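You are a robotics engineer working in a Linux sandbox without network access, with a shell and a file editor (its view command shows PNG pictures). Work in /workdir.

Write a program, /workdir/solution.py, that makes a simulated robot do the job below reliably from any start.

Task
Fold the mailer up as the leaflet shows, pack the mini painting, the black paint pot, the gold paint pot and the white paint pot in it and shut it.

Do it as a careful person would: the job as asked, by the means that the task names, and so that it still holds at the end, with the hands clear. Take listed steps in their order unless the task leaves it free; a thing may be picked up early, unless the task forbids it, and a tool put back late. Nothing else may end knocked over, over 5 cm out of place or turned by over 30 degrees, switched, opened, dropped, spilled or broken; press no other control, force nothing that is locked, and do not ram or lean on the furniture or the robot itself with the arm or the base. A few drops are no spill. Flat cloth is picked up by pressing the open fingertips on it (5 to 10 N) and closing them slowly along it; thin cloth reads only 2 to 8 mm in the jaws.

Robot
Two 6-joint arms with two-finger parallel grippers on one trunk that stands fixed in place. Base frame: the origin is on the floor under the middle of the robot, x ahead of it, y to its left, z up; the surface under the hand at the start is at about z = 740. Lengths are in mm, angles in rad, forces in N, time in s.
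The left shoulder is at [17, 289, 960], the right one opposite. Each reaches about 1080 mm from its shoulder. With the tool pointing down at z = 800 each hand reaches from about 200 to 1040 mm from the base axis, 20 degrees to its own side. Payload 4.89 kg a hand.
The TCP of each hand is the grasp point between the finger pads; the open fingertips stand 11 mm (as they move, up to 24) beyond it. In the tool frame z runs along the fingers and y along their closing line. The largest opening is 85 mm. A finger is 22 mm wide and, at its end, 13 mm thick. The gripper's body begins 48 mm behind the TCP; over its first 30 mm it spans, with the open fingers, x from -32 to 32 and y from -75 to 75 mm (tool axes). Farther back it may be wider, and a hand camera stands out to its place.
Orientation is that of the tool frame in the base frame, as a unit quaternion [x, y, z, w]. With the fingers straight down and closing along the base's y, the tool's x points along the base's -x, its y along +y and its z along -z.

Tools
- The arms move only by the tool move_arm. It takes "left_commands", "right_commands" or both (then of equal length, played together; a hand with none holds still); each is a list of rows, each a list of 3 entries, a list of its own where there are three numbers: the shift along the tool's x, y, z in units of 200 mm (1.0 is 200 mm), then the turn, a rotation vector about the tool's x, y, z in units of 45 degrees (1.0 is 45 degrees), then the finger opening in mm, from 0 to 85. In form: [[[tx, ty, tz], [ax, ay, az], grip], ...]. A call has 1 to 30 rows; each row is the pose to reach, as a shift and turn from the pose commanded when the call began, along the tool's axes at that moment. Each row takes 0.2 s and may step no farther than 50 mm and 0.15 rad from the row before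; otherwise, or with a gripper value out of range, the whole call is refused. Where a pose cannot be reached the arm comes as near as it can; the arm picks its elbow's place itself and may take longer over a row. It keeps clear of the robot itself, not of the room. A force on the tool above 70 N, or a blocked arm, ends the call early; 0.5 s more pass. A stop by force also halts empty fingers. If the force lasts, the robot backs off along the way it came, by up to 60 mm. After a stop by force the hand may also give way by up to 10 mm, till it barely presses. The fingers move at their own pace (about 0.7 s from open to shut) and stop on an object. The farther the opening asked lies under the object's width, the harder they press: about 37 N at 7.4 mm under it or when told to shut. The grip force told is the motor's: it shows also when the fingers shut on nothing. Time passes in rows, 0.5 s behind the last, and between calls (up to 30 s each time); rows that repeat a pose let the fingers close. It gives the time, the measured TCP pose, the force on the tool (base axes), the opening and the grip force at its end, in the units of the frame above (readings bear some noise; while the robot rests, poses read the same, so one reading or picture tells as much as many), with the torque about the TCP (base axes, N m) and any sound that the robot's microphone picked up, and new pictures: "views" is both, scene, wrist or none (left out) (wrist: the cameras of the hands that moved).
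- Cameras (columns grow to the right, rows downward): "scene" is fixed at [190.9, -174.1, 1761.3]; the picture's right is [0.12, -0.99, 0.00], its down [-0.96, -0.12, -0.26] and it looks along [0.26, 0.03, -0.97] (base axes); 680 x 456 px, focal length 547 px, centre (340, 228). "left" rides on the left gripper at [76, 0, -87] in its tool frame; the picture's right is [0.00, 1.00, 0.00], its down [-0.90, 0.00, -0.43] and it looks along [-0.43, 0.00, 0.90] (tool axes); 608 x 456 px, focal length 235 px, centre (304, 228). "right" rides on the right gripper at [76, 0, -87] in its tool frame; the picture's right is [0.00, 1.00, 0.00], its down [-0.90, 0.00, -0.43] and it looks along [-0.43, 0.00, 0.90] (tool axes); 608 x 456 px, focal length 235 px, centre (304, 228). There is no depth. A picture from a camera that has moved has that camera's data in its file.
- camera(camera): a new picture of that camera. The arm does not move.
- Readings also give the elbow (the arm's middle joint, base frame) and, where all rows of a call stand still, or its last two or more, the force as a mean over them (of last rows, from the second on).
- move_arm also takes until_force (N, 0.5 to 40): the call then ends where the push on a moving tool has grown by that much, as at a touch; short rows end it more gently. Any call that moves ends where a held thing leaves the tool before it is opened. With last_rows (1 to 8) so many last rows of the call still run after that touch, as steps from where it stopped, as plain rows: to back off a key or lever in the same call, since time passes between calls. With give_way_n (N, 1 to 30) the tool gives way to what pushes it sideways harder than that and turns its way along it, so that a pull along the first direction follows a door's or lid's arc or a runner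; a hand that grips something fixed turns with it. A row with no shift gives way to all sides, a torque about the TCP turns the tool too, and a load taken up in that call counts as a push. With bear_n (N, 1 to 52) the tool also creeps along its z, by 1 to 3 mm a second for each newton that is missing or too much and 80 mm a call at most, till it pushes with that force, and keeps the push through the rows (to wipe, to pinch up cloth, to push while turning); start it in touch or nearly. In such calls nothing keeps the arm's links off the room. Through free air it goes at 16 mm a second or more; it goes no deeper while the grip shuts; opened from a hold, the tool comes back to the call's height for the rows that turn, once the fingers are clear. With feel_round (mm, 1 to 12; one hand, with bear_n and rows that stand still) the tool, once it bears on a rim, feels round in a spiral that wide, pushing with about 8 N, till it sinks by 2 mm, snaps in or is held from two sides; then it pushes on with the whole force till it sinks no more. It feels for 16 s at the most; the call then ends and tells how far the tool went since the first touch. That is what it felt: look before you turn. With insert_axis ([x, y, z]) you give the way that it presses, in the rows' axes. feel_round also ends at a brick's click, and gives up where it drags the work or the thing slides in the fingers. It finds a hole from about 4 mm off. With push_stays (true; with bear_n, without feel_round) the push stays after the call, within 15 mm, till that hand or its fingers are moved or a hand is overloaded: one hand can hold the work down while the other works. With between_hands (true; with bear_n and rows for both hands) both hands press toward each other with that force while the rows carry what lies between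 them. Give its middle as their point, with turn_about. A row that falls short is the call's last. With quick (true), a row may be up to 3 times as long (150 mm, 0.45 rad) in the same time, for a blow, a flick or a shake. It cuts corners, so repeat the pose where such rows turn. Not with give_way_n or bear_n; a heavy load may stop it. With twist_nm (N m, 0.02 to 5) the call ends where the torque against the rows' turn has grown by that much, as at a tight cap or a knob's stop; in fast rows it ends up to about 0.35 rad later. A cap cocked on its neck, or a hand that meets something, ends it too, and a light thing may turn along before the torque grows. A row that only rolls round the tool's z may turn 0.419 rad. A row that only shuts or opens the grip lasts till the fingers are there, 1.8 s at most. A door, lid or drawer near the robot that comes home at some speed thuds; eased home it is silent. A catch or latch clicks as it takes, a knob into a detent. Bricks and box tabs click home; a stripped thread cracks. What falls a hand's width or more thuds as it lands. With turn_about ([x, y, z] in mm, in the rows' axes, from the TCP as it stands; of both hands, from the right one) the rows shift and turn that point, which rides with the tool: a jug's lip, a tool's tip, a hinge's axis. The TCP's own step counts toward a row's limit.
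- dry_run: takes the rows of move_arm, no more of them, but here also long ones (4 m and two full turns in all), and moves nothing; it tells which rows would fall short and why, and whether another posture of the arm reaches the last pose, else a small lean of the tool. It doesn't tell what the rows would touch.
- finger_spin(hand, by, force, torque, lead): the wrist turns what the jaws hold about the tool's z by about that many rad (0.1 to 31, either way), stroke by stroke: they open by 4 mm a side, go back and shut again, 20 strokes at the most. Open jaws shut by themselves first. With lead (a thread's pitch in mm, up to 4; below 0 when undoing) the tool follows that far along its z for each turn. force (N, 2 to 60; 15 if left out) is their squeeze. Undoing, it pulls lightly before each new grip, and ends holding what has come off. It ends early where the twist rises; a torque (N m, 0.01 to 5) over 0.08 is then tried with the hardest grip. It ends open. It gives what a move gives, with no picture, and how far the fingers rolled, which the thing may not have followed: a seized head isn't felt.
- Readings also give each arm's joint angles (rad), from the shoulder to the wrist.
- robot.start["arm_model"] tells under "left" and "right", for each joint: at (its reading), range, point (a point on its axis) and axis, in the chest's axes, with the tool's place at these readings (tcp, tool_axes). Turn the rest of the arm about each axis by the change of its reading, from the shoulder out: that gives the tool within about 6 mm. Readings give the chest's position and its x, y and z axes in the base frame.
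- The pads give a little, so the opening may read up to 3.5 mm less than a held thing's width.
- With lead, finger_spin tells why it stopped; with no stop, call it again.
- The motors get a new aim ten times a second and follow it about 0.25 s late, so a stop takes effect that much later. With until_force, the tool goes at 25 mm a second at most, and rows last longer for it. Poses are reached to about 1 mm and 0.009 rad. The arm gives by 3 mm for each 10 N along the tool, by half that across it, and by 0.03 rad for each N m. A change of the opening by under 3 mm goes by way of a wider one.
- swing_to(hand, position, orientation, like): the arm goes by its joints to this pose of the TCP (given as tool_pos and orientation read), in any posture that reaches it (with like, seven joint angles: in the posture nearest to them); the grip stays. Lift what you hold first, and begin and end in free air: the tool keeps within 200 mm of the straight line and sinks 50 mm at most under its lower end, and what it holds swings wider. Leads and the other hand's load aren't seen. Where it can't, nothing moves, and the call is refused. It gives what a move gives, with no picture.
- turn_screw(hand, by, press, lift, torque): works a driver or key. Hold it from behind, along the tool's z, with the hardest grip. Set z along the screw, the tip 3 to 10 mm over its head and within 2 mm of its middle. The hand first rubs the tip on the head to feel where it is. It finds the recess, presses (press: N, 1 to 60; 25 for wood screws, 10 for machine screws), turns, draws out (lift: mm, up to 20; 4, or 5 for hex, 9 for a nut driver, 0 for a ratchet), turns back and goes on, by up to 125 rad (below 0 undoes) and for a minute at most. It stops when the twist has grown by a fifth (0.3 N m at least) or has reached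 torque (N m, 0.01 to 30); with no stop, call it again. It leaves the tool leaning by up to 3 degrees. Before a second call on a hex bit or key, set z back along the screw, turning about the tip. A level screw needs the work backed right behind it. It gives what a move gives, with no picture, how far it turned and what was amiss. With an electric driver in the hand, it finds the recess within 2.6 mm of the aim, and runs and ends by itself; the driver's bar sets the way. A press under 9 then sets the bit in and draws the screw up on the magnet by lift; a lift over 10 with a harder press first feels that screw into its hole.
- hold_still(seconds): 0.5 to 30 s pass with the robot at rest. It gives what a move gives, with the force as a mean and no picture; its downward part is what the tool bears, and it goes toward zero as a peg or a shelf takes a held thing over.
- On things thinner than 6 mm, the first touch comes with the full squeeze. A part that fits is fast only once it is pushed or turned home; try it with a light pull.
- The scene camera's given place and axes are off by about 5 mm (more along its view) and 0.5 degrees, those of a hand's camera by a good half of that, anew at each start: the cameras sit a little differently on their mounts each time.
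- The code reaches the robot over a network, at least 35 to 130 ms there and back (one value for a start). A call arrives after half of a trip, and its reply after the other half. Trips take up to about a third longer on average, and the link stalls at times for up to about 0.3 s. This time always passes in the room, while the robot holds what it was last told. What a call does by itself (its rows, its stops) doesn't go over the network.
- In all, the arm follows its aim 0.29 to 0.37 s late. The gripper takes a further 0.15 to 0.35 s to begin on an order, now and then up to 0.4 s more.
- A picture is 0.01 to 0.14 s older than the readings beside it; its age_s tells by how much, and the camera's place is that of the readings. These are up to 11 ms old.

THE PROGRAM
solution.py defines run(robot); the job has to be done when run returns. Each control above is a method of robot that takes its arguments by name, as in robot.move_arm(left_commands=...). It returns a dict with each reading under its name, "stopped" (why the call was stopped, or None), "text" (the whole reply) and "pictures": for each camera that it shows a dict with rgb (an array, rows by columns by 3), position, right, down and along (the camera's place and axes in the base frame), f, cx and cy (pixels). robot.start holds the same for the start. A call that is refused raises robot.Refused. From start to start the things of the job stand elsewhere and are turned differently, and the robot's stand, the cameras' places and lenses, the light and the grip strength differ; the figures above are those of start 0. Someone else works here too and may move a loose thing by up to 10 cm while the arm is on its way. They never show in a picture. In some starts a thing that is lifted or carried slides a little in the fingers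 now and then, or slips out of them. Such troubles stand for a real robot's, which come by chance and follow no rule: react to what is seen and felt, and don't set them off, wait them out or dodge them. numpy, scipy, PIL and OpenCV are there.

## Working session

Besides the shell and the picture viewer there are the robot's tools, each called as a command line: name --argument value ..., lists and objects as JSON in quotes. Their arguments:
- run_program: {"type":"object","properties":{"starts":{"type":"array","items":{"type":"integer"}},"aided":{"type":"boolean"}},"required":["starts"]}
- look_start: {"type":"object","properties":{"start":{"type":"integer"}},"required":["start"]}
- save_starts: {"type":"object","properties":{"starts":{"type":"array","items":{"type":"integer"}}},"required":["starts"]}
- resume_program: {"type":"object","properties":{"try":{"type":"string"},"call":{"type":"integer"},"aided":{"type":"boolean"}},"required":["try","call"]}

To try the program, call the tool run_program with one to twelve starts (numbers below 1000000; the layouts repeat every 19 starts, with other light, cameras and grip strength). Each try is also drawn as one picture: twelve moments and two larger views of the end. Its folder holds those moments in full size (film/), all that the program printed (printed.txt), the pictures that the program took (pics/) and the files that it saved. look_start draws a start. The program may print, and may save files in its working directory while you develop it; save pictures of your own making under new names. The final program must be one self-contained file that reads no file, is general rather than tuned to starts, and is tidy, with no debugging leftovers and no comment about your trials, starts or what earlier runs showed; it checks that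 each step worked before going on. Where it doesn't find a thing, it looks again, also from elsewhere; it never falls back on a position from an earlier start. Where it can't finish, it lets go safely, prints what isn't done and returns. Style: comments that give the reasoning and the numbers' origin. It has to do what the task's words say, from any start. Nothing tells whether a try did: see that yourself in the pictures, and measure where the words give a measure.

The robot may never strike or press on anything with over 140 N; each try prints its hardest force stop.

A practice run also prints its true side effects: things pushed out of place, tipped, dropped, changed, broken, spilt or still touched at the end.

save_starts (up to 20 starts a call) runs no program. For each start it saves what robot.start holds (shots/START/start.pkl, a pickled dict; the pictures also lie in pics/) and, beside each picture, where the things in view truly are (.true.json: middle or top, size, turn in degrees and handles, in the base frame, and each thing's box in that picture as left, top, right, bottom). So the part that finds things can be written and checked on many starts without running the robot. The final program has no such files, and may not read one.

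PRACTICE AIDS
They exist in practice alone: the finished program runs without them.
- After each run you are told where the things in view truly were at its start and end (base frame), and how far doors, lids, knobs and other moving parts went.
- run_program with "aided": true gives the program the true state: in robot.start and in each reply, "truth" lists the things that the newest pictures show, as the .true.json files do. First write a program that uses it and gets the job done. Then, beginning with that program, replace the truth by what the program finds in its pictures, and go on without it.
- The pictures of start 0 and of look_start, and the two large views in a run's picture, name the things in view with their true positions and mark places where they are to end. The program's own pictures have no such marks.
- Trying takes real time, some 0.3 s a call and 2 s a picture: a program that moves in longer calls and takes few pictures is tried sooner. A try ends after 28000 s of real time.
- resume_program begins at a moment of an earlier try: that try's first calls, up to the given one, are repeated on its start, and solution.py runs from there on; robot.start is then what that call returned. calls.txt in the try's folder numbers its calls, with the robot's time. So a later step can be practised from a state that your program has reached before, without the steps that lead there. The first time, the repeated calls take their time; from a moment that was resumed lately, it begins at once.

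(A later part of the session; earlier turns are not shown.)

View /workdir/runs/068_start160/film.png

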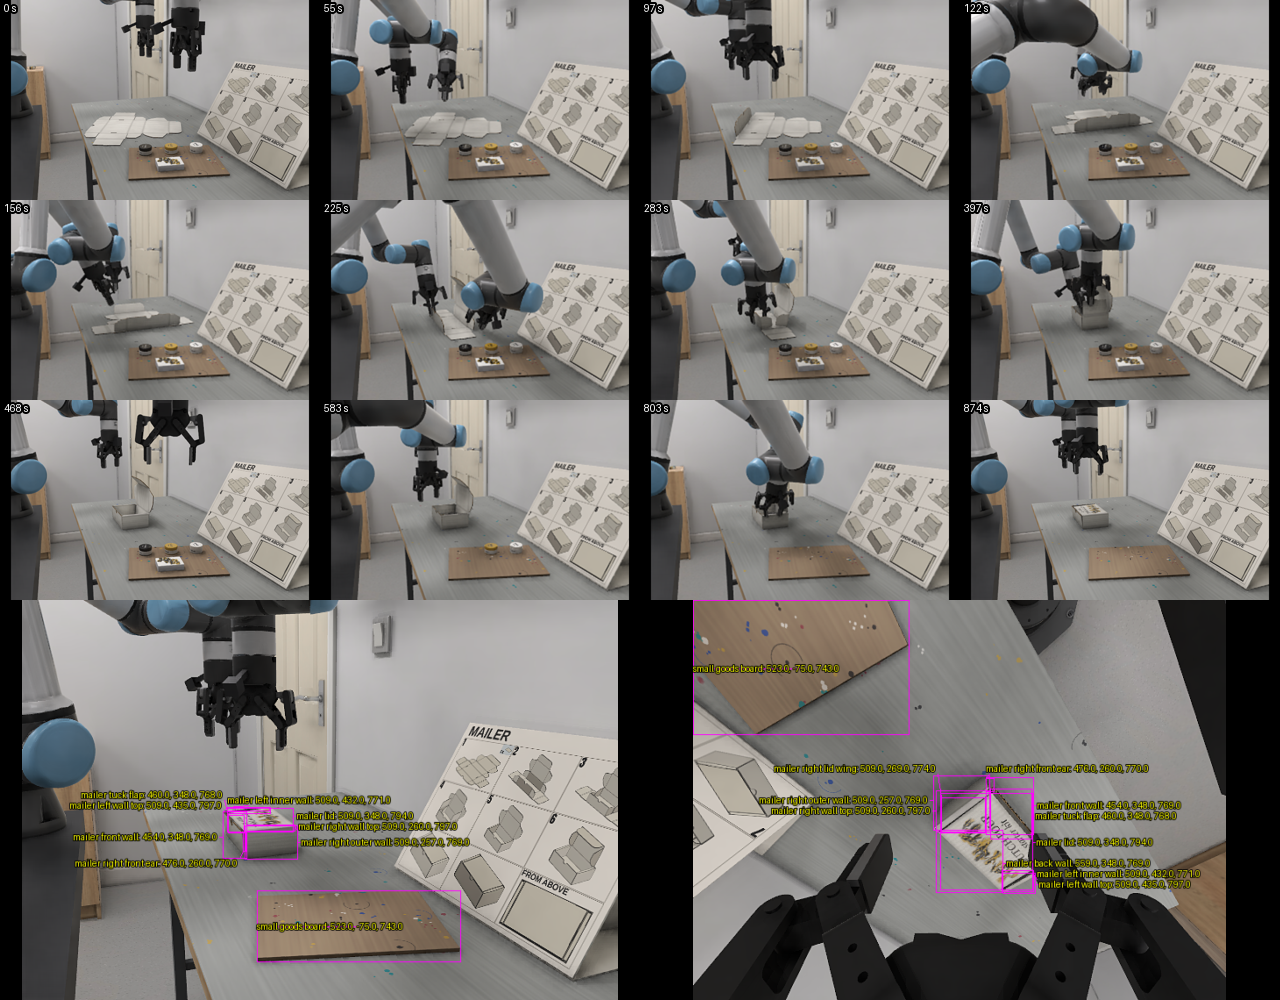

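```bash
cd /workdir && cat tmp/t13.out | tail -40 && wc -l src/*.py && cat src/f_shut.py
```

```text
B 16 old [(38.0, '164'), (43.2, '113'), (50.3, '161')] new [(37.3, '164', 88, 90), (38.1, '113', 88, 88), (46.3, '161', 88, 88)] med 83.1
B before 16 old [(38.0, '164'), (43.2, '113'), (50.3, '161')] new [(37.3, '164', 88, 90), (38.1, '113', 88, 88), (46.3, '161', 88, 88)] med 126.35
F 16 old [(8.3, '158'), (8.5, '113'), (30.1, '162')] new [(12.4, '158', 86, 84), (14.2, '113', 85, 86), (29.9, '161', 84, 88)] med 47.9
F before 8 old [(41.7, '135'), (42.7, '164'), (44.4, '163')] new [(44.1, '135', 85, 86), (47.5, '113', 85, 90), (48.3, '161', 84, 86)] med 56.3
T 16 old [(19.5, '135'), (20.7, '162'), (21.5, '161')] new [(19.5, '135', 49, 46), (20.7, '162', 49, 48), (21.5, '161', 49, 48)] med 25.5
T before 16 old [(14.0, '162'), (14.7, '160'), (15.0, '135')] new [(14.0, '162', 0, -2), (14.7, '160', 0, 0), (15.0, '135', 0, 0)] med 22.25
lbe 16 old [(2.9, '162'), (7.4, '113'), (9.4, '113')] new [(2.9, '162', 98, 98), (7.4, '113', 98, 94), (9.9, '113', 98, 94)] med 13.4
lbe before 16 old [(2.9, '162'), (7.4, '113'), (9.9, '158')] new [(2.9, '162', 98, 98), (7.4, '113', 98, 94), (10.1, '158', 98, 96)] med 21.8
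lfe 16 old [(-1.4, '113'), (1.2, '164'), (4.2, '160')] new [(5.1, '164', 98, 102), (5.9, '158', 100, 106), (6.9, '164', 98, 98)] med 10.35
lfe before 16 old [(2.3, '162'), (4.6, '158'), (5.7, '164')] new [(2.3, '162', 0, 8), (2.8, '164', 0, 10), (4.2, '160', 0, 8)] med 9.45
lo 16 old [(19.7, '163'), (24.2, '164'), (24.9, '135')] new [(19.7, '163', 42, 40), (27.4, '113', 42, 40), (28.0, '163', 42, 40)] med 31.8
lo before 16 old [(19.7, '163'), (24.2, '164'), (24.9, '135')] new [(19.7, '163', 42, 40), (27.4, '113', 42, 40), (29.3, '163', -1, -2)] med 31.2
lo before90 16 old [(6.4, '164'), (7.7, '161'), (8.0, '135')] new [(6.4, '164', 90, 100), (7.7, '161', 90, 90), (8.0, '135', 90, 88)] med 33.2
lo90 16 old [(37.2, '161'), (44.5, '162'), (44.9, '163')] new [(36.0, '161', 90, 90), (43.7, '162', 90, 90), (44.5, '163', 90, 88)] med 51.75
lw 16 old [(10.2, '160'), (10.4, '161'), (10.5, '135')] new [(10.2, '160', 91, 88), (10.4, '161', 92, 90), (10.5, '135', 93, 90)] med 18.7
lw before 16 old [(10.2, '160'), (10.4, '161'), (10.5, '135')] new [(10.2, '160', 91, 88), (10.4, '161', 92, 90), (10.5, '135', 93, 90)] med 17.25
rbe 16 old [(7.7, '162'), (8.6, '113'), (8.9, '162')] new [(7.7, '162', 98, 96), (8.6, '113', 98, 94), (8.9, '162', 98, 94)] med 12.35
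rbe before 16 old [(7.7, '162'), (8.6, '113'), (9.0, '160')] new [(7.7, '162', 98, 96), (8.6, '113', 98, 94), (9.0, '160', 98, 100)] med 18.7
rfe 16 old [(-3.0, '135'), (1.0, '113'), (6.8, '162')] new [(3.1, '135', 100, 98), (5.5, '113', 101, 100), (8.4, '158', 100, 98)] med 11.7
rfe before 16 old [(4.4, '163'), (4.6, '160'), (6.4, '158')] new [(2.9, '164', 0, 10), (4.4, '163', -5, -10), (5.5, '160', -1, 10)] med 11.6
ro 16 old [(19.4, '164'), (20.7, '160'), (21.0, '161')] new [(20.7, '164', 42, 40), (21.0, '161', 42, 40), (22.5, '135', 42, 40)] med 27.15
ro before 24 old [(19.4, '164'), (20.7, '160'), (21.0, '161')] new [(20.7, '164', 42, 40), (21.0, '161', 42, 40), (22.5, '135', 42, 40)] med 30.6
ro before90 8 old [(52.3, '162'), (53.9, '163'), (54.5, '135')] new [(52.7, '162', 90, 88), (53.3, '163', 90, 90), (55.0, '135', 90, 88)] med 55.95
ro90 16 old [(41.9, '160'), (42.0, '162'), (42.4, '113')] new [(42.3, '162', 90, 90), (42.4, '163', 90, 90), (42.6, '113', 90, 90)] med 50.400000000000006
rw 16 old [(7.6, '161'), (7.6, '163'), (11.0, '160')] new [(7.6, '161', 92, 90), (7.6, '163', 92, 90), (11.6, '160', 93, 94)] med 15.4
rw before 16 old [(7.6, '161'), (7.6, '163'), (11.0, '160')] new [(7.6, '161', 92, 90), (7.6, '163', 92, 90), (11.6, '160', 93, 94)] med 18.8
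  273 src/a_motion.py
  456 src/b_vision.py
  282 src/c_handling.py
  231 src/d_fold.py
  326 src/e_pack.py
  123 src/f_shut.py
 1691 total


# ----------------------------------------------------------------------------------------------------------------------
# Shutting. The lid's angle counts from upright (0) to shut (90).

LID_LEN = FLAP_Y - LID_Y
# The lid's crease rolls as it is folded, so the lid lies this much deeper than a sharp hinge would put it.
SINK = 3.5
HINGE_Z = MID + LID_Y - WALL_Y
# Beyond this angle the flap is behind the front wall and holds the lid down.
TUCKED = 76


def on_lid(angle, s, lean, gap):
    """The rear finger's edge on the lid's outside, s from the flap's crease."""
    def way(deg):
        return np.array([0.0, -sin(deg), cos(deg)])
    point = [-10.0, WALL_Y, HINGE_Z] + (LID_LEN - s) * way(angle) + (MID - SINK) * way(angle - 90)
    return tips_at(point, aim(180, lean, -90), gap, spot=(0.0, gap / 2))


def astride(angle, flap, s, gap=56.0):
    """The front finger's edge on the flap, s from its crease, and the rear finger's on the lid."""
    along, under = s * cos(flap) + MID * sin(flap), s * sin(flap) - MID * cos(flap) + MID - SINK
    slant = np.degrees(np.arcsin(under / gap))
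    return on_lid(angle, gap * cos(slant) - along, angle + slant - 90, gap)


class Shutting(Packing):
    def fold_wing(self, side):
        """One finger draws the wing round to the lid's inside, and the other backs the lid for a pinch to 160."""
        hand, other = HAND_OF[side], HAND_OF[-side]

        def at(x, y, gap=46.0):
            """The front finger's inner edge at x, y from the wing's crease, at the height where the wing is widest."""
            point = [side * (WING_X + x), WALL_Y + y, 112]
            return tips_at(point, aim(mirror(side, 0), 50), gap, spot=(0.0, side * gap / 2))
        # The other hand holds the front wall, above the goods, and comes in from the side, under the flap.
        grasp = tips_at([side * 10, -WALL_Y, 34], aim(mirror(-side, 0), 15), 26, gap=CARD)
        above = grasp.shifted(-40 * grasp.axes[:, 2])
        way_in = [above.shifted([-side * 190, -45, 20]), above.shifted([0, -25, 5]), above]
        self.arrive(110, **{other: way_in[0], hand: at(110, -40)})
        self.go(other, *way_in[1:], rest=1)
        self.go(other, grasp, step=20, rest=1)
        self.arms.grip(other, 0)
        if abs(self.arms.gap(other) - CARD) > 1.8:
            raise Trouble("the front wall is not in the fingers")
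        self.go(hand, at(110, 40), at(36, 40), rest=1)
        self.go(hand, at(36, 18), at(38, 5), at(38, -8), at(34, -20), at(22, -27), at(10, -29), step=10)
        self.go(hand, at(-3, -33), at(-13, -31), step=8, rest=1)
        self.go(hand, at(-22, -24, 34), at(-28, -17, 22), at(-30, -13, 18), step=6, rest=3)
        self.arms.wait(5)
        self.go(hand, at(-15, -31), at(0, -36), at(110, -40), step=25)
        self.arms.grip(other, 24)
        self.go(other, *way_in[::-1], step=30)
        self.folds.update({("wing", side): 92, "back": 90, "lid": -1, "flap": 42})

    def tuck_flap(self):
        """The left hand, astride the flap's crease, brings the lid down with the flap bent in behind the front wall.

        At 52 degrees the flap's edge is just above the wall, and bent to 118 it is well inside. From there the front
        finger slides up to the crease as the flap goes in. The right hand holds the tray down by its side wall.
        """
        touch = tips_at([SIDE_X + MID, -12, TOP + MID], aim(0, 25), 50, spot=(-3.0, 0.0))
        self.arrive(130, right=touch.shifted([60, 0, 20]))
        self.go("right", touch.raised(15), rest=1)
        self.press("right", touch, 25, (-4, 0))
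        first, *sweep = [on_lid(a, 17, -20 - a / 10, 85) for a in np.linspace(min(44, self.folds["lid"] - 7), 52, 10)]
        self.bring(205, left=first.shifted([0, 6, 0]))
        self.go("left", *sweep, step=12, rest=1)
        self.go("left", on_lid(52, 18, -24, 56), step=6, rest=2)
        for flap in (40, 55, 70, 85, 100, 110, 118):
            self.go("left", astride(52, flap, 38), step=6, rest=1)
        for angle, flap, s in ((58, 116, 36), (64, 113, 32), (70, 109, 26), (76, 104, 17), (82, 100, 8)):
            self.go("left", astride(angle, flap, s), step=5, rest=1)
        self.go("left", on_lid(84, 57, -3, 68), on_lid(85, 57, -8, 85), step=6, rest=2)
        self.go("left", on_lid(91, 57, -10, 85), step=4, rest=4)
        self.go("left", self.pose_of("left").raised(12), step=4)
        self.go("left", self.pose_of("left").raised(80), step=20)
        self.go("right", touch.raised(40))
        # The flap shows only if the lid has sprung up again, and then it has sprung back too.
        self.folds.update({"lid": 90, "back": 90, "flap": 60})

    def press_home(self):
        """Presses lightly on the lid near its front edge, and feels that it lies level with the walls."""
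        touch = tips_at([0, -26, TOP], aim(180))
        self.arrive(100, left=touch.raised(22))
        self.go("left", touch.raised(-6), step=3, until_force=10)
        self.arms.wait(3)
        height = self.pose_of("left").tip[2]
        self.go("left", self.pose_of("left").raised(12), step=4)
        if height > TOP + 5:
            raise Trouble("something is in the lid's way")

    def shut(self):
        if self.folds["lid"] < TUCKED:
            self.tuck_flap()
            self.look(["lid"])
        if self.folds["lid"] < TUCKED:
            raise Trouble("the flap did not go in")
        self.press_home()

    def close(self):
        for side in (1, -1):
            self.repeat("a wing does not stay in", partial(self.fold_wing, side), {("wing", side): 80})
        self.repeat("the lid does not stay shut", self.shut, {"lid": 86})


def run(robot):
    job = Shutting(robot)
    stages = [("find the mailer", job.survey), ("measure it", job.calibrate), ("fold its tray", job.fold_tray),
              ("pack the goods", job.pack_all), ("shut it", job.close)]
    for index, (_, stage) in enumerate(stages):
        try:
            stage()
        except (Trouble, robot.Refused) as trouble:
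            job.withdraw()
            print(f"Not done: {', '.join(name for name, _ in stages[index:])} ({trouble}).")
            return
    if job.unseen:
        print(f"The mailer is folded and shut. Not confirmed to be in it: {', '.join(sorted(job.unseen))}.")
    else:
        print("The mailer is folded, packed and shut.")
```

```bash
cd /workdir && cat src/a_motion.py src/c_handling.py
```

```text
"""Folds a mailer as its leaflet shows, packs a mini painting and three paint pots in it, and shuts it.

The leaflet's order: front and back walls up, their ears in, side walls up, inner walls rolled over until their tabs
lock, wings and tuck flap folded, lid shut. The goods go in once the tray is locked. One hand holds the mailer while the
other folds. After each step a model of the hinged card is fitted to the hand cameras' pictures, which tells where the
mailer is and whether the crease has stayed; a step that has not worked is done again.

Units are mm, degrees and N. The mailer's frame has its origin on the table under the middle of the floor, with x to the
mailer's right and y toward the lid. A heading is a level direction, in degrees from the x axis.
"""
import re
from collections import namedtuple
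from contextlib import suppress
from functools import partial
from itertools import product
from operator import itemgetter

import cv2
import numpy as np
from scipy.spatial.distance import cdist
from scipy.spatial.transform import Rotation

# ----------------------------------------------------------------------------------------------------------------------
# Poses and the arms

HANDS = ("left", "right")
UP = np.array([0.0, 0.0, 1.0])
# Fingers straight down, camera on the +x side.
UPRIGHT = np.diag([1.0, -1.0, -1.0])
# A finger is 22 wide; its pad, which reaches farthest, is 8 thick.
PAD_HALF_WIDTH = 11.0
PAD_THICKNESS = 8.0
# Where each arm's upright first axis meets the height of its second one, from the robot's arm model.
ARM_BASES = {"left": np.array([60.0, 420.0, 960.0]), "right": np.array([60.0, -420.0, 960.0])}


class Trouble(Exception):
    """A step did not work and cannot be mended."""


def cos(deg):
    return np.cos(np.radians(deg))


def sin(deg):
    return np.sin(np.radians(deg))


def heading(deg):
    return np.array([cos(deg), sin(deg), 0.0])


def turn(axis, deg):
    return Rotation.from_rotvec(np.radians(deg) * np.asarray(axis, float)).as_matrix()


def wrap(deg, period=360.0):
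    return (deg + period / 2) % period - period / 2


def aim(camera, lean=0.0, toward=None):
    """Tool axes: camera on the side `camera` (a heading), the hand leaning by `lean` to `toward`."""
    toward = camera if toward is None else toward
    return turn(heading(toward + 90), lean) @ turn(UP, camera) @ UPRIGHT


def tip_reach(gap):
    """How far the fingertips stand beyond the TCP: they ride on 57.5 mm links, 11 mm open to 24 shut."""
    return np.sqrt(57.5 ** 2 - (gap / 2 - 5.7) ** 2) - 33.0


def split(axes):
    """A hand's axes as its lean (a level rotation vector) and its spin from the rest pose (degrees)."""
    body = -axes[:, 2]
    hinge = np.cross(UP, body)
    size = np.linalg.norm(hinge)
    lean = hinge / size * np.arctan2(size, body[2]) if size > 1e-9 else np.zeros(3)
    side = Rotation.from_rotvec(-lean).apply(axes[:, 0])
    return lean, wrap(np.degrees(np.arctan2(side[1], side[0])) - 180)


def blend(first, second, share):
    """Axes between two others. The spin never crosses 180 degrees, where the wrist's range ends."""
    (lean0, spin0), (lean1, spin1) = split(first), split(second)
    lean = Rotation.from_rotvec(lean0 + share * (lean1 - lean0)).as_matrix()
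    return lean @ turn(UP, 180 + spin0 + share * (spin1 - spin0)) @ UPRIGHT


class Pose:
    """A hand's TCP, tool axes and finger opening in the base frame."""

    def __init__(self, at, axes, grip):
        self.at, self.axes, self.grip = np.asarray(at, float), axes, float(grip)

    def shifted(self, by):
        return Pose(self.at + np.asarray(by, float), self.axes, self.grip)

    def raised(self, by):
        return self.shifted(by * UP)

    def swung(self, pivot, axis, deg):
        return Pose(pivot + turn(axis, deg) @ (self.at - pivot), turn(axis, deg) @ self.axes, self.grip)

    def gripping(self, grip):
        return Pose(self.at, self.axes, grip)

    @property
    def tip(self):
        return self.at + self.axes[:, 2] * tip_reach(self.grip)


class Frame:
    """A level frame on the table: origin and yaw (degrees) in the base frame."""

    def __init__(self, origin, yaw):
        self.origin, self.yaw = np.asarray(origin, float), float(yaw)
        self.axes = turn(UP, yaw)

    def world(self, point):
        return self.origin + np.asarray(point, float) @ self.axes.T

    def local(self, point):
        return (np.asarray(point, float) - self.origin) @ self.axes

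    def place(self, pose):
        return Pose(self.world(pose.at), self.axes @ pose.axes, pose.grip)

    def view(self, pose):
        return Pose(self.local(pose.at), self.axes.T @ pose.axes, pose.grip)

    def offset(self, other):
        """How far another frame is from this one: mm and degrees."""
        return np.linalg.norm((other.origin - self.origin)[:2]), abs(wrap(other.yaw - self.yaw))


def tips_at(point, axes, grip=0.0, gap=None, spot=(0.0, 0.0)):
    """The pose that puts the fingertips' middle (or `spot`, tool x and y from it) at `point`."""
    offset = np.array([spot[0], spot[1], tip_reach(grip if gap is None else gap)])
    return Pose(np.asarray(point, float) - axes @ offset, axes, grip)


def overreach(hand, pose):
    """How far a pose lies beyond the arm's reach (below 0: within it), and the level way away from the arm's base.

    From the arm model: the wrist lies 242 behind the TCP, with offsets of 100 and 134, and the two long links span
    817, of which 805 leaves the elbow a little bend.
    """
    wrist = pose.at - 242 * pose.axes[:, 2] - ARM_BASES[hand]
    radius = np.linalg.norm(wrist[:2])
    out = np.r_[wrist[:2], 0] / radius
    tilt = np.arctan2(pose.axes[:, 2] @ out, -pose.axes[2, 2])
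    level = np.sqrt(805 ** 2 - (wrist[2] - 100 * np.sin(tilt)) ** 2) + 100 * np.cos(tilt)
    return radius - np.hypot(level, 134), out


def within_reach(hand, pose):
    excess, out = overreach(hand, pose)
    return pose.shifted(-max(0.0, excess) * out)


class Arms:
    """Turns lists of poses into move_arm rows and keeps track of the commanded poses."""

    def __init__(self, robot):
        self.robot = robot
        self.reply = robot.start
        self.sent = {hand: self.measured(hand) for hand in HANDS}
        self.adrift = set()
        self.clicks = 0

    def call(self, control, **arguments):
        """Calls a control of the robot and counts the clicks that its microphone hears."""
        reply = getattr(self.robot, control)(**arguments)
        self.clicks += reply["text"].count("click")
        return reply

    def gap(self, hand):
        return self.reply[hand + "_finger_gap"]

    def measured(self, hand):
        axes = Rotation.from_quat(self.reply[hand + "_orientation"]).as_matrix()
        return Pose(self.reply[hand + "_tool_pos"], axes, np.clip(self.gap(hand), 0, 85))

    def force(self, hand):
        return np.array(self.reply.get(hand + "_mean force", self.reply[hand + "_wrist_force"]))

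    @staticmethod
    def _steps(start, poses, step):
        """Rows of at most `step` mm and 0.13 rad (the limits are 50 and 0.15)."""
        rows = []
        for goal in poses:
            (lean0, spin0), (lean1, spin1) = split(start.axes), split(goal.axes)
            angle = np.hypot(np.linalg.norm(lean1 - lean0), np.radians(spin1 - spin0))
            count = max(1, int(np.ceil(max(np.linalg.norm(goal.at - start.at) / step, angle / 0.13) - 1e-6)))
            for k in range(1, count + 1):
                share = k / count
                rows.append(Pose(start.at + share * (goal.at - start.at),
                                 blend(start.axes, goal.axes, share), goal.grip))
            start = goal
        return rows

    def _commands(self, hand, rows):
        base = self.sent[hand]
        return [[(base.axes.T @ (row.at - base.at) / 200).tolist(),
                 (Rotation.from_matrix(base.axes.T @ row.axes).as_rotvec() / (np.pi / 4)).tolist(),
                 float(np.clip(row.grip, 0, 85))] for row in rows]

    @staticmethod
    def _row(why, count):
        """The number of the row in which a call stopped."""
        found = re.search(r"row (\d+)", why)
        return min(int(found.group(1)), count) if found else count

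    def _plan(self, ways, step, rest):
        plans = {hand: self._steps(self.sent[hand], poses, step) for hand, poses in ways.items()}
        count = max(len(rows) for rows in plans.values()) + rest
        return {hand: rows + rows[-1:] * (count - len(rows)) for hand, rows in plans.items()}

    def move(self, ways, step=45.0, rest=0, carrying=False, strict=True, **options):
        """Plays {hand: poses} together, then `rest` still rows. Tells whether it ended at a touch that was asked for.

        Unless `strict`, a pose that the arm can only come near is good enough.
        """
        plans = self._plan(ways, step, rest)
        for _ in range(40):
            count = min(30, len(next(iter(plans.values()))))
            commands = {hand + "_commands": self._commands(hand, rows[:count]) for hand, rows in plans.items()}
            self.reply = self.call("move_arm", views="none", **commands, **options)
            why, short = self.reply["stopped"], [key for key in self.reply if "out of reach" in key]
            row = self._row(why, count) if why else count
            left_over = {hand: plans[hand][row - 1:] if hand in plans else [self.sent[hand]] for hand in HANDS}
            for hand, (pose, *_) in left_over.items():
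                self.sent[hand] = pose
                # After a stop (both hands), or short of its goal, the robot takes the place it got to as its command.
                if why or any(key.startswith(hand) for key in short):
                    self.sent[hand] = self.measured(hand).gripping(pose.grip)
                    self.adrift.add(hand)
            if short and strict:
                raise Trouble(f"{short[0]}: {self.reply[short[0]]}")
            if why and "as was asked" in why:
                return True
            # Open fingers that are pressed on the card read like a grip, so with empty hands a "loss" means nothing.
            if why and (carrying or "left the tool" not in why):
                raise Trouble(why)
            left_over = left_over if why else {hand: rows[count:] for hand, rows in plans.items()}
            if not all(left_over.values()):
                return False
            plans = self._plan(left_over, 49.0, 0)
        raise Trouble("the arms stop again and again")

    def settle(self, hand):
        """After a stop the robot's command is known only to a few mm. A swing to the spot pins it down again."""
        pose = self.sent[hand]
        if hand in self.adrift:
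            with suppress(self.robot.Refused):
                self.reply = self.call("swing_to", hand=hand, position=pose.at.tolist(),
                                       orientation=Rotation.from_matrix(pose.axes).as_quat().tolist(),
                                       like=self.reply[hand + "_joint angles"])
                self.adrift.remove(hand)

    def go(self, hand, *poses, **options):
        return self.move({hand: poses}, **options)

    def wait(self, seconds):
        self.reply = self.call("hold_still", seconds=seconds)

    def grip(self, hand, grip):
        return self.go(hand, self.sent[hand].gripping(grip))

    def over(self, hand, goal, height):
        """Poses that take a hand up to where its tips are at `height`, across, and down to `goal`."""
        highs = [pose.raised(max(0.0, height - pose.tip[2])) for pose in (self.sent[hand], goal)]
        return [within_reach(hand, pose) for pose in (*highs, goal)]


# ----------------------------------------------------------------------------------------------------------------------
# Looking at the mailer, holding it and sliding it. Poses are in the mailer's frame unless a name says otherwise.

# The lengths of a wall, of the tuck flap and of a whole side panel, and the height of the tray.
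WALL_H, FLAP_LEN, SIDE_LEN, TOP = 55.5, 48.0, 114.6, 58.0
# Heights for the fingertips: above the standing lid and its flap (205), and above the leaflet (265).
CLEAR, HIGH = 221.0, 290.0
HAND_OF = {1: "right", -1: "left"}
SIDE_OF = {"right": 1, "left": -1}
CAMERAS = (*HANDS, "scene")
TRIES = 3
# The share of its edges that shows the mailer to be found. Between the two, a search may yet find a better place.
FOUND, SURE = 0.55, 0.72


def mirror(side, deg):
    """A heading meant for the mailer's right side (side 1), as it is on the given side."""
    return deg if side > 0 else 180 - deg


class Handling:
    def __init__(self, robot):
        self.robot, self.arms = robot, Arms(robot)
        self.mounts = {camera: np.zeros(6) for camera in CAMERAS}
        self.box = self.edge = self.flat_place = self.work_place = None
        self.folds = dict.fromkeys(CREASES, 0.0)
        self.holds = set()

    def move(self, ways, **options):
        return self.arms.move({hand: [*map(self.box.place, poses)] for hand, poses in ways.items()}, **options)

    def go(self, hand, *poses, **options):
        return self.move({hand: poses}, **options)

    def pose_of(self, hand):
        return self.box.view(self.arms.sent[hand])

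    def force(self, hand):
        return self.arms.force(hand) @ self.box.axes

    @property
    def headroom(self):
        return CLEAR if self.folds["back"] > 20 else 100.0

    def fly(self, height, **goals):
        """Takes hands to goals in the base frame: up to `height`, across and down. High hands stay above the lid."""
        arms, ways = self.arms, {}
        for hand, goal in goals.items():
            level = max(TABLE + height, min(TABLE + self.headroom, arms.sent[hand].tip[2]))
            ways[hand] = arms.over(hand, goal, level)
        arms.move(ways, rest=2, strict=False)
        for hand, goal in goals.items():
            if goal.tip[2] > TABLE + 90:
                arms.settle(hand)

    def bring(self, height, **goals):
        self.fly(height, **{hand: self.box.place(goal) for hand, goal in goals.items()})

    def views(self, *cameras):
        hands = [self.arms.measured(hand) for hand in HANDS]
        return [View(camera, self.arms.call("camera", camera=camera)["pictures"][camera], self.mounts[camera], hands)
                for camera in cameras]

    @property
    def state(self):
        return np.r_[self.box.origin[:2], self.box.yaw, [self.folds[crease] for crease in CREASES]]

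    def believe(self, state):
        self.box = Frame([*state[:2], TABLE], wrap(state[2]))
        self.folds = dict(zip(CREASES, state[3:]))

    def see(self, views, unsure=(), far=130):
        """Finds the mailer where it should be, or else within `far` mm and 45 degrees: it may have been moved."""
        state, share = fit(views, self.state, unsure)
        if share < SURE:
            fits = [fit(views, place, unsure) for place in search(views, self.state, far, 45)]
            state, share = max([(state, share)] + fits, key=itemgetter(1))
        if share > FOUND:
            self.believe(state)
        return share > FOUND

    def lookout(self, hand, aside=140.0, back=40.0):
        """A pose in the base frame from which the hand's camera sees the mailer past its own fingers."""
        side = SIDE_OF[hand]
        return tips_at(self.box.origin + [-back, -side * aside, CLEAR], aim(180 + side * 50), 85)

    def look(self, unsure=(), back=40.0):
        """Looks at the mailer with the free hands; if they don't find it, from farther off."""
        free = [hand for hand in HANDS if hand not in self.holds]
        for place, far in (((140, back), 130), ((210, 70), 250)):
            self.fly(self.headroom, **{hand: self.lookout(hand, *place) for hand in free})
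            if self.see(self.views(*HANDS), unsure, far):
                return
        raise Trouble("the mailer is not to be seen")

    def in_place(self):
        """A glance from wherever the hands are: is the mailer still there? A shift within its error is ignored."""
        state, share = fit(self.views(*HANDS), self.state)
        shift, spin = self.box.offset(Frame([*state[:2], TABLE], state[2]))
        if share > FOUND and (shift > 3.5 or spin > 1.5):
            self.believe(state)
        return share > FOUND and shift < 8

    def arrive(self, height, **goals):
        """Brings hands over their goals and, if the mailer has not been moved meanwhile, down to them."""
        for _ in range(TRIES):
            self.bring(height, **{hand: goal.raised(max(0.0, height - goal.tip[2])) for hand, goal in goals.items()})
            if self.in_place():
                self.move({hand: [goal] for hand, goal in goals.items()}, rest=1)
                return
            self.look()
        raise Trouble("the mailer does not stay in its place")

    def press(self, hand, touch, newtons, brace=(0.0, 0.0)):
        """Presses on the card and leans `brace` (N) against the other hand's push to come.

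        The arm gives by 3 mm for each 10 N along the tool, and somewhat more when it is stretched out.
        """
        arms, wanted = self.arms, newtons * UP - [*brace, 0.0]
        self.go(hand, touch.raised(-newtons / 3.4), step=8, rest=2)
        for _ in range(4):
            force = self.force(hand)
            if np.abs(force - wanted).max() < 3.5:
                return
            sunk = max(1.0, arms.measured(hand).at[2] - arms.sent[hand].at[2])
            stiffness = np.array([3.0, 3.0, np.clip(force[2] / sunk, 2.0, 3.5)])
            self.go(hand, self.pose_of(hand).shifted(np.clip((force - wanted) / stiffness, -9, 9)), step=8, rest=2)
        if self.force(hand)[2] < 0.7 * newtons:
            raise Trouble("the mailer is not under the holding hand")

    def let_go(self, hand):
        arms = self.arms
        self.holds.discard(hand)
        arms.grip(hand, 30)
        arms.go(hand, arms.sent[hand].shifted(-60 * arms.sent[hand].axes[:, 2]), step=25)

    def withdraw(self):
        """Both hands let go and back off along their fingers, whatever they were at."""
        arms = self.arms
        for hand in HANDS:
            pose = arms.sent[hand]
            try:
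                if pose.grip < arms.gap(hand) - 1.5 or hand in self.holds:
                    arms.grip(hand, min(85, max(30, arms.gap(hand) + 8)))
                if pose.tip[2] < TABLE + CLEAR - 10:
                    arms.go(hand, within_reach(hand, arms.sent[hand].shifted(20 * UP - 60 * pose.axes[:, 2])), step=20)
            except (Trouble, self.robot.Refused) as trouble:
                print(f"The {hand} hand cannot back off: {trouble}")
        self.holds.clear()

    def attempt(self, step):
        """Tells whether a step went through. If not, the hands have backed off."""
        try:
            step()
            return True
        except Trouble as trouble:
            print(f"Setback: {trouble}.")
            self.withdraw()
            return False

    def repeat(self, failure, step, least=()):
        """Does a step until it goes through and each crease in `least` is seen bent at least that far."""
        for _ in range(TRIES):
            if self.attempt(step) and not least:
                return
            # A panel that is seen edge on can be misread, so a bad result gets a second look from elsewhere.
            for back in (40, 110):
                self.look(least, back)
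                if least and all(self.folds[crease] >= angle for crease, angle in least.items()):
                    return
        raise Trouble(failure)

    def survey(self):
        """Searches the table before the robot for the flat mailer, and finds the table's edge."""
        flat = np.zeros(len(CREASES))
        for x in (520, 670):
            self.fly(HIGH, left=Pose([x, 340, TABLE + 300], aim(110), 85),
                     right=Pose([x, -240, TABLE + 300], aim(250), 85))
            views = self.views(*CAMERAS)
            # The scene camera's place is too rough for the fit. Turned half round, the sheet fits in part too,
            # so it is the number of edge points borne out that decides.
            fits = [fit(views[:2], place) for place in search(views, np.r_[620, 180, 0, flat], 300, 180)]
            state, share = max(fits, key=lambda found: agreement(views[:2], found[0])[1])
            if share > FOUND:
                self.believe(np.r_[state[:3], flat])
                self.choose_places(table_edge(views, self.box))
                return
        raise Trouble("the flat mailer is not to be seen")

    def choose_places(self, edge):
        """Where the mailer is worked on: on the table, within the right arm's reach, and clear of the goods.

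        The back wall is raised with the lid to the left, where the arm has room behind it. For the rest the lid is
        away from the robot, so that each hand has one side. The mailer's half width sets the distance from the edge.
        """
        def place(x, y, reach, yaw):
            base = ARM_BASES["right"]
            return Frame([x, min(y, base[1] + np.sqrt(reach ** 2 - (x - base[0]) ** 2)), TABLE], yaw)
        self.edge = edge
        self.flat_place = place(max(550.0, edge + 165), 280, 896, 0)
        self.work_place = place(max(500.0, edge + 100), 335, 910, -90)

    def calibrate(self):
        """Corrects the hand cameras' places: seen with the hands turned three ways, the sheet must lie in one place."""
        for _ in range(TRIES):
            views = []
            for headings in ((90, 120), (240, 270), (130, 230)):
                self.fly(CLEAR, **{hand: Pose(self.lookout(hand, 150).at, aim(camera), 85)
                                   for hand, camera in zip(HANDS, headings)})
                views += self.views(*HANDS)
            if not self.see(views[-2:]):
                self.look()
                continue
            mounts, slack = {hand: np.zeros(6) for hand in HANDS}, np.r_[20, 20, 10, np.full(len(CREASES), 0.3)]
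            state = refine(views, self.state, slack, (7, 5, 4, 3, 2, 2, 2), mounts)
            if all(found > SURE * shown for shown, found in (agreement([view], state) for view in views)):
                self.mounts.update(mounts)
                self.believe(state)
                return
        raise Trouble("the cameras do not agree on the mailer's outline")

    def route(self, goal):
        """The mailer's frames on its way to `goal`. It sweeps 260 as it turns, so it first moves off to the left."""
        start, spin = self.box, wrap(goal.yaw - self.box.yaw)
        if abs(spin) < 25:
            return [Frame(goal.origin, start.yaw + spin)]
        far = self.flat_place.origin[0]
        room = [np.clip(start.origin[0], far - 80, far - 40), max(start.origin[1], 320.0), TABLE]
        turns = np.linspace(0, spin, 2 + int(abs(spin) / 15))
        return [Frame(room, start.yaw + part) for part in turns] + [Frame(goal.origin, start.yaw + spin)]

    def on_front(self, side, angle, grip=0.0):
        """The pose that grips the front wall toward one end, with the wall at `angle`; it leans from a raised lid."""
        axes = turn([1, 0, 0], 90 - angle) @ aim(mirror(side, 0), 15 if self.folds["back"] > 20 else 0)
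        return tips_at([side * 55, -WALL_Y - 22 * cos(angle), MID + 22 * sin(angle)], axes, grip, gap=CARD)

    @staticmethod
    def on_side(side, grip=0.0):
        """The pose that grips a rolled side wall, which is three layers of card."""
        return tips_at([side * EAR_X, -3, 12], aim(-90, 12), grip, gap=9)

    def steady(self, side):
        """Has that side's hand hold the mailer, by its side wall if that is rolled, and the other hand free."""
        hand, other = HAND_OF[side], HAND_OF[-side]
        if other in self.holds:
            self.let_go(other)
            self.look()
        if hand in self.holds:
            return
        self.fly(CLEAR, **{other: self.lookout(other, 240)})
        rolled = self.folds["inner", side] > 60
        grasp = self.on_side(side, 32) if rolled else self.on_front(side, self.folds["front"], 36)
        above = grasp.shifted((-65 if rolled else -50) * grasp.axes[:, 2])
        # The hand comes in from the side, under the flap's overhang.
        self.arrive(100, **{hand: above.shifted([side * 55, -20, 28])})
        self.go(hand, above, rest=1)
        self.go(hand, grasp, step=20, rest=1)
        self.arms.grip(hand, 0)
        self.holds.add(hand)
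        if abs(self.arms.gap(hand) - (9 if rolled else CARD)) > (3 if rolled else 1.8):
            raise Trouble("the wall is not in the fingers")

    def carry(self, goal, keep_hold):
        """Slides the mailer by its front wall, with the left hand."""
        self.steady(-1)
        self.fly(CLEAR, right=self.lookout("right", 330))
        hold, way = self.pose_of("left"), self.route(goal)
        try:
            self.arms.go("left", *[frame.place(hold) for frame in way], step=30, rest=2, carrying=True)
        finally:
            # However far the hand got, the mailer has gone along.
            hand = self.arms.sent["left"]
            axes = hand.axes @ hold.axes.T
            self.box = Frame([*(hand.at - axes @ hold.at)[:2], TABLE], np.degrees(np.arctan2(axes[1, 0], axes[0, 0])))
        if not keep_hold:
            self.let_go("left")
        self.look()
        shift, spin = self.box.offset(goal)
        if shift > 20 or spin > 6:
            raise Trouble("the mailer did not follow the hand")
```

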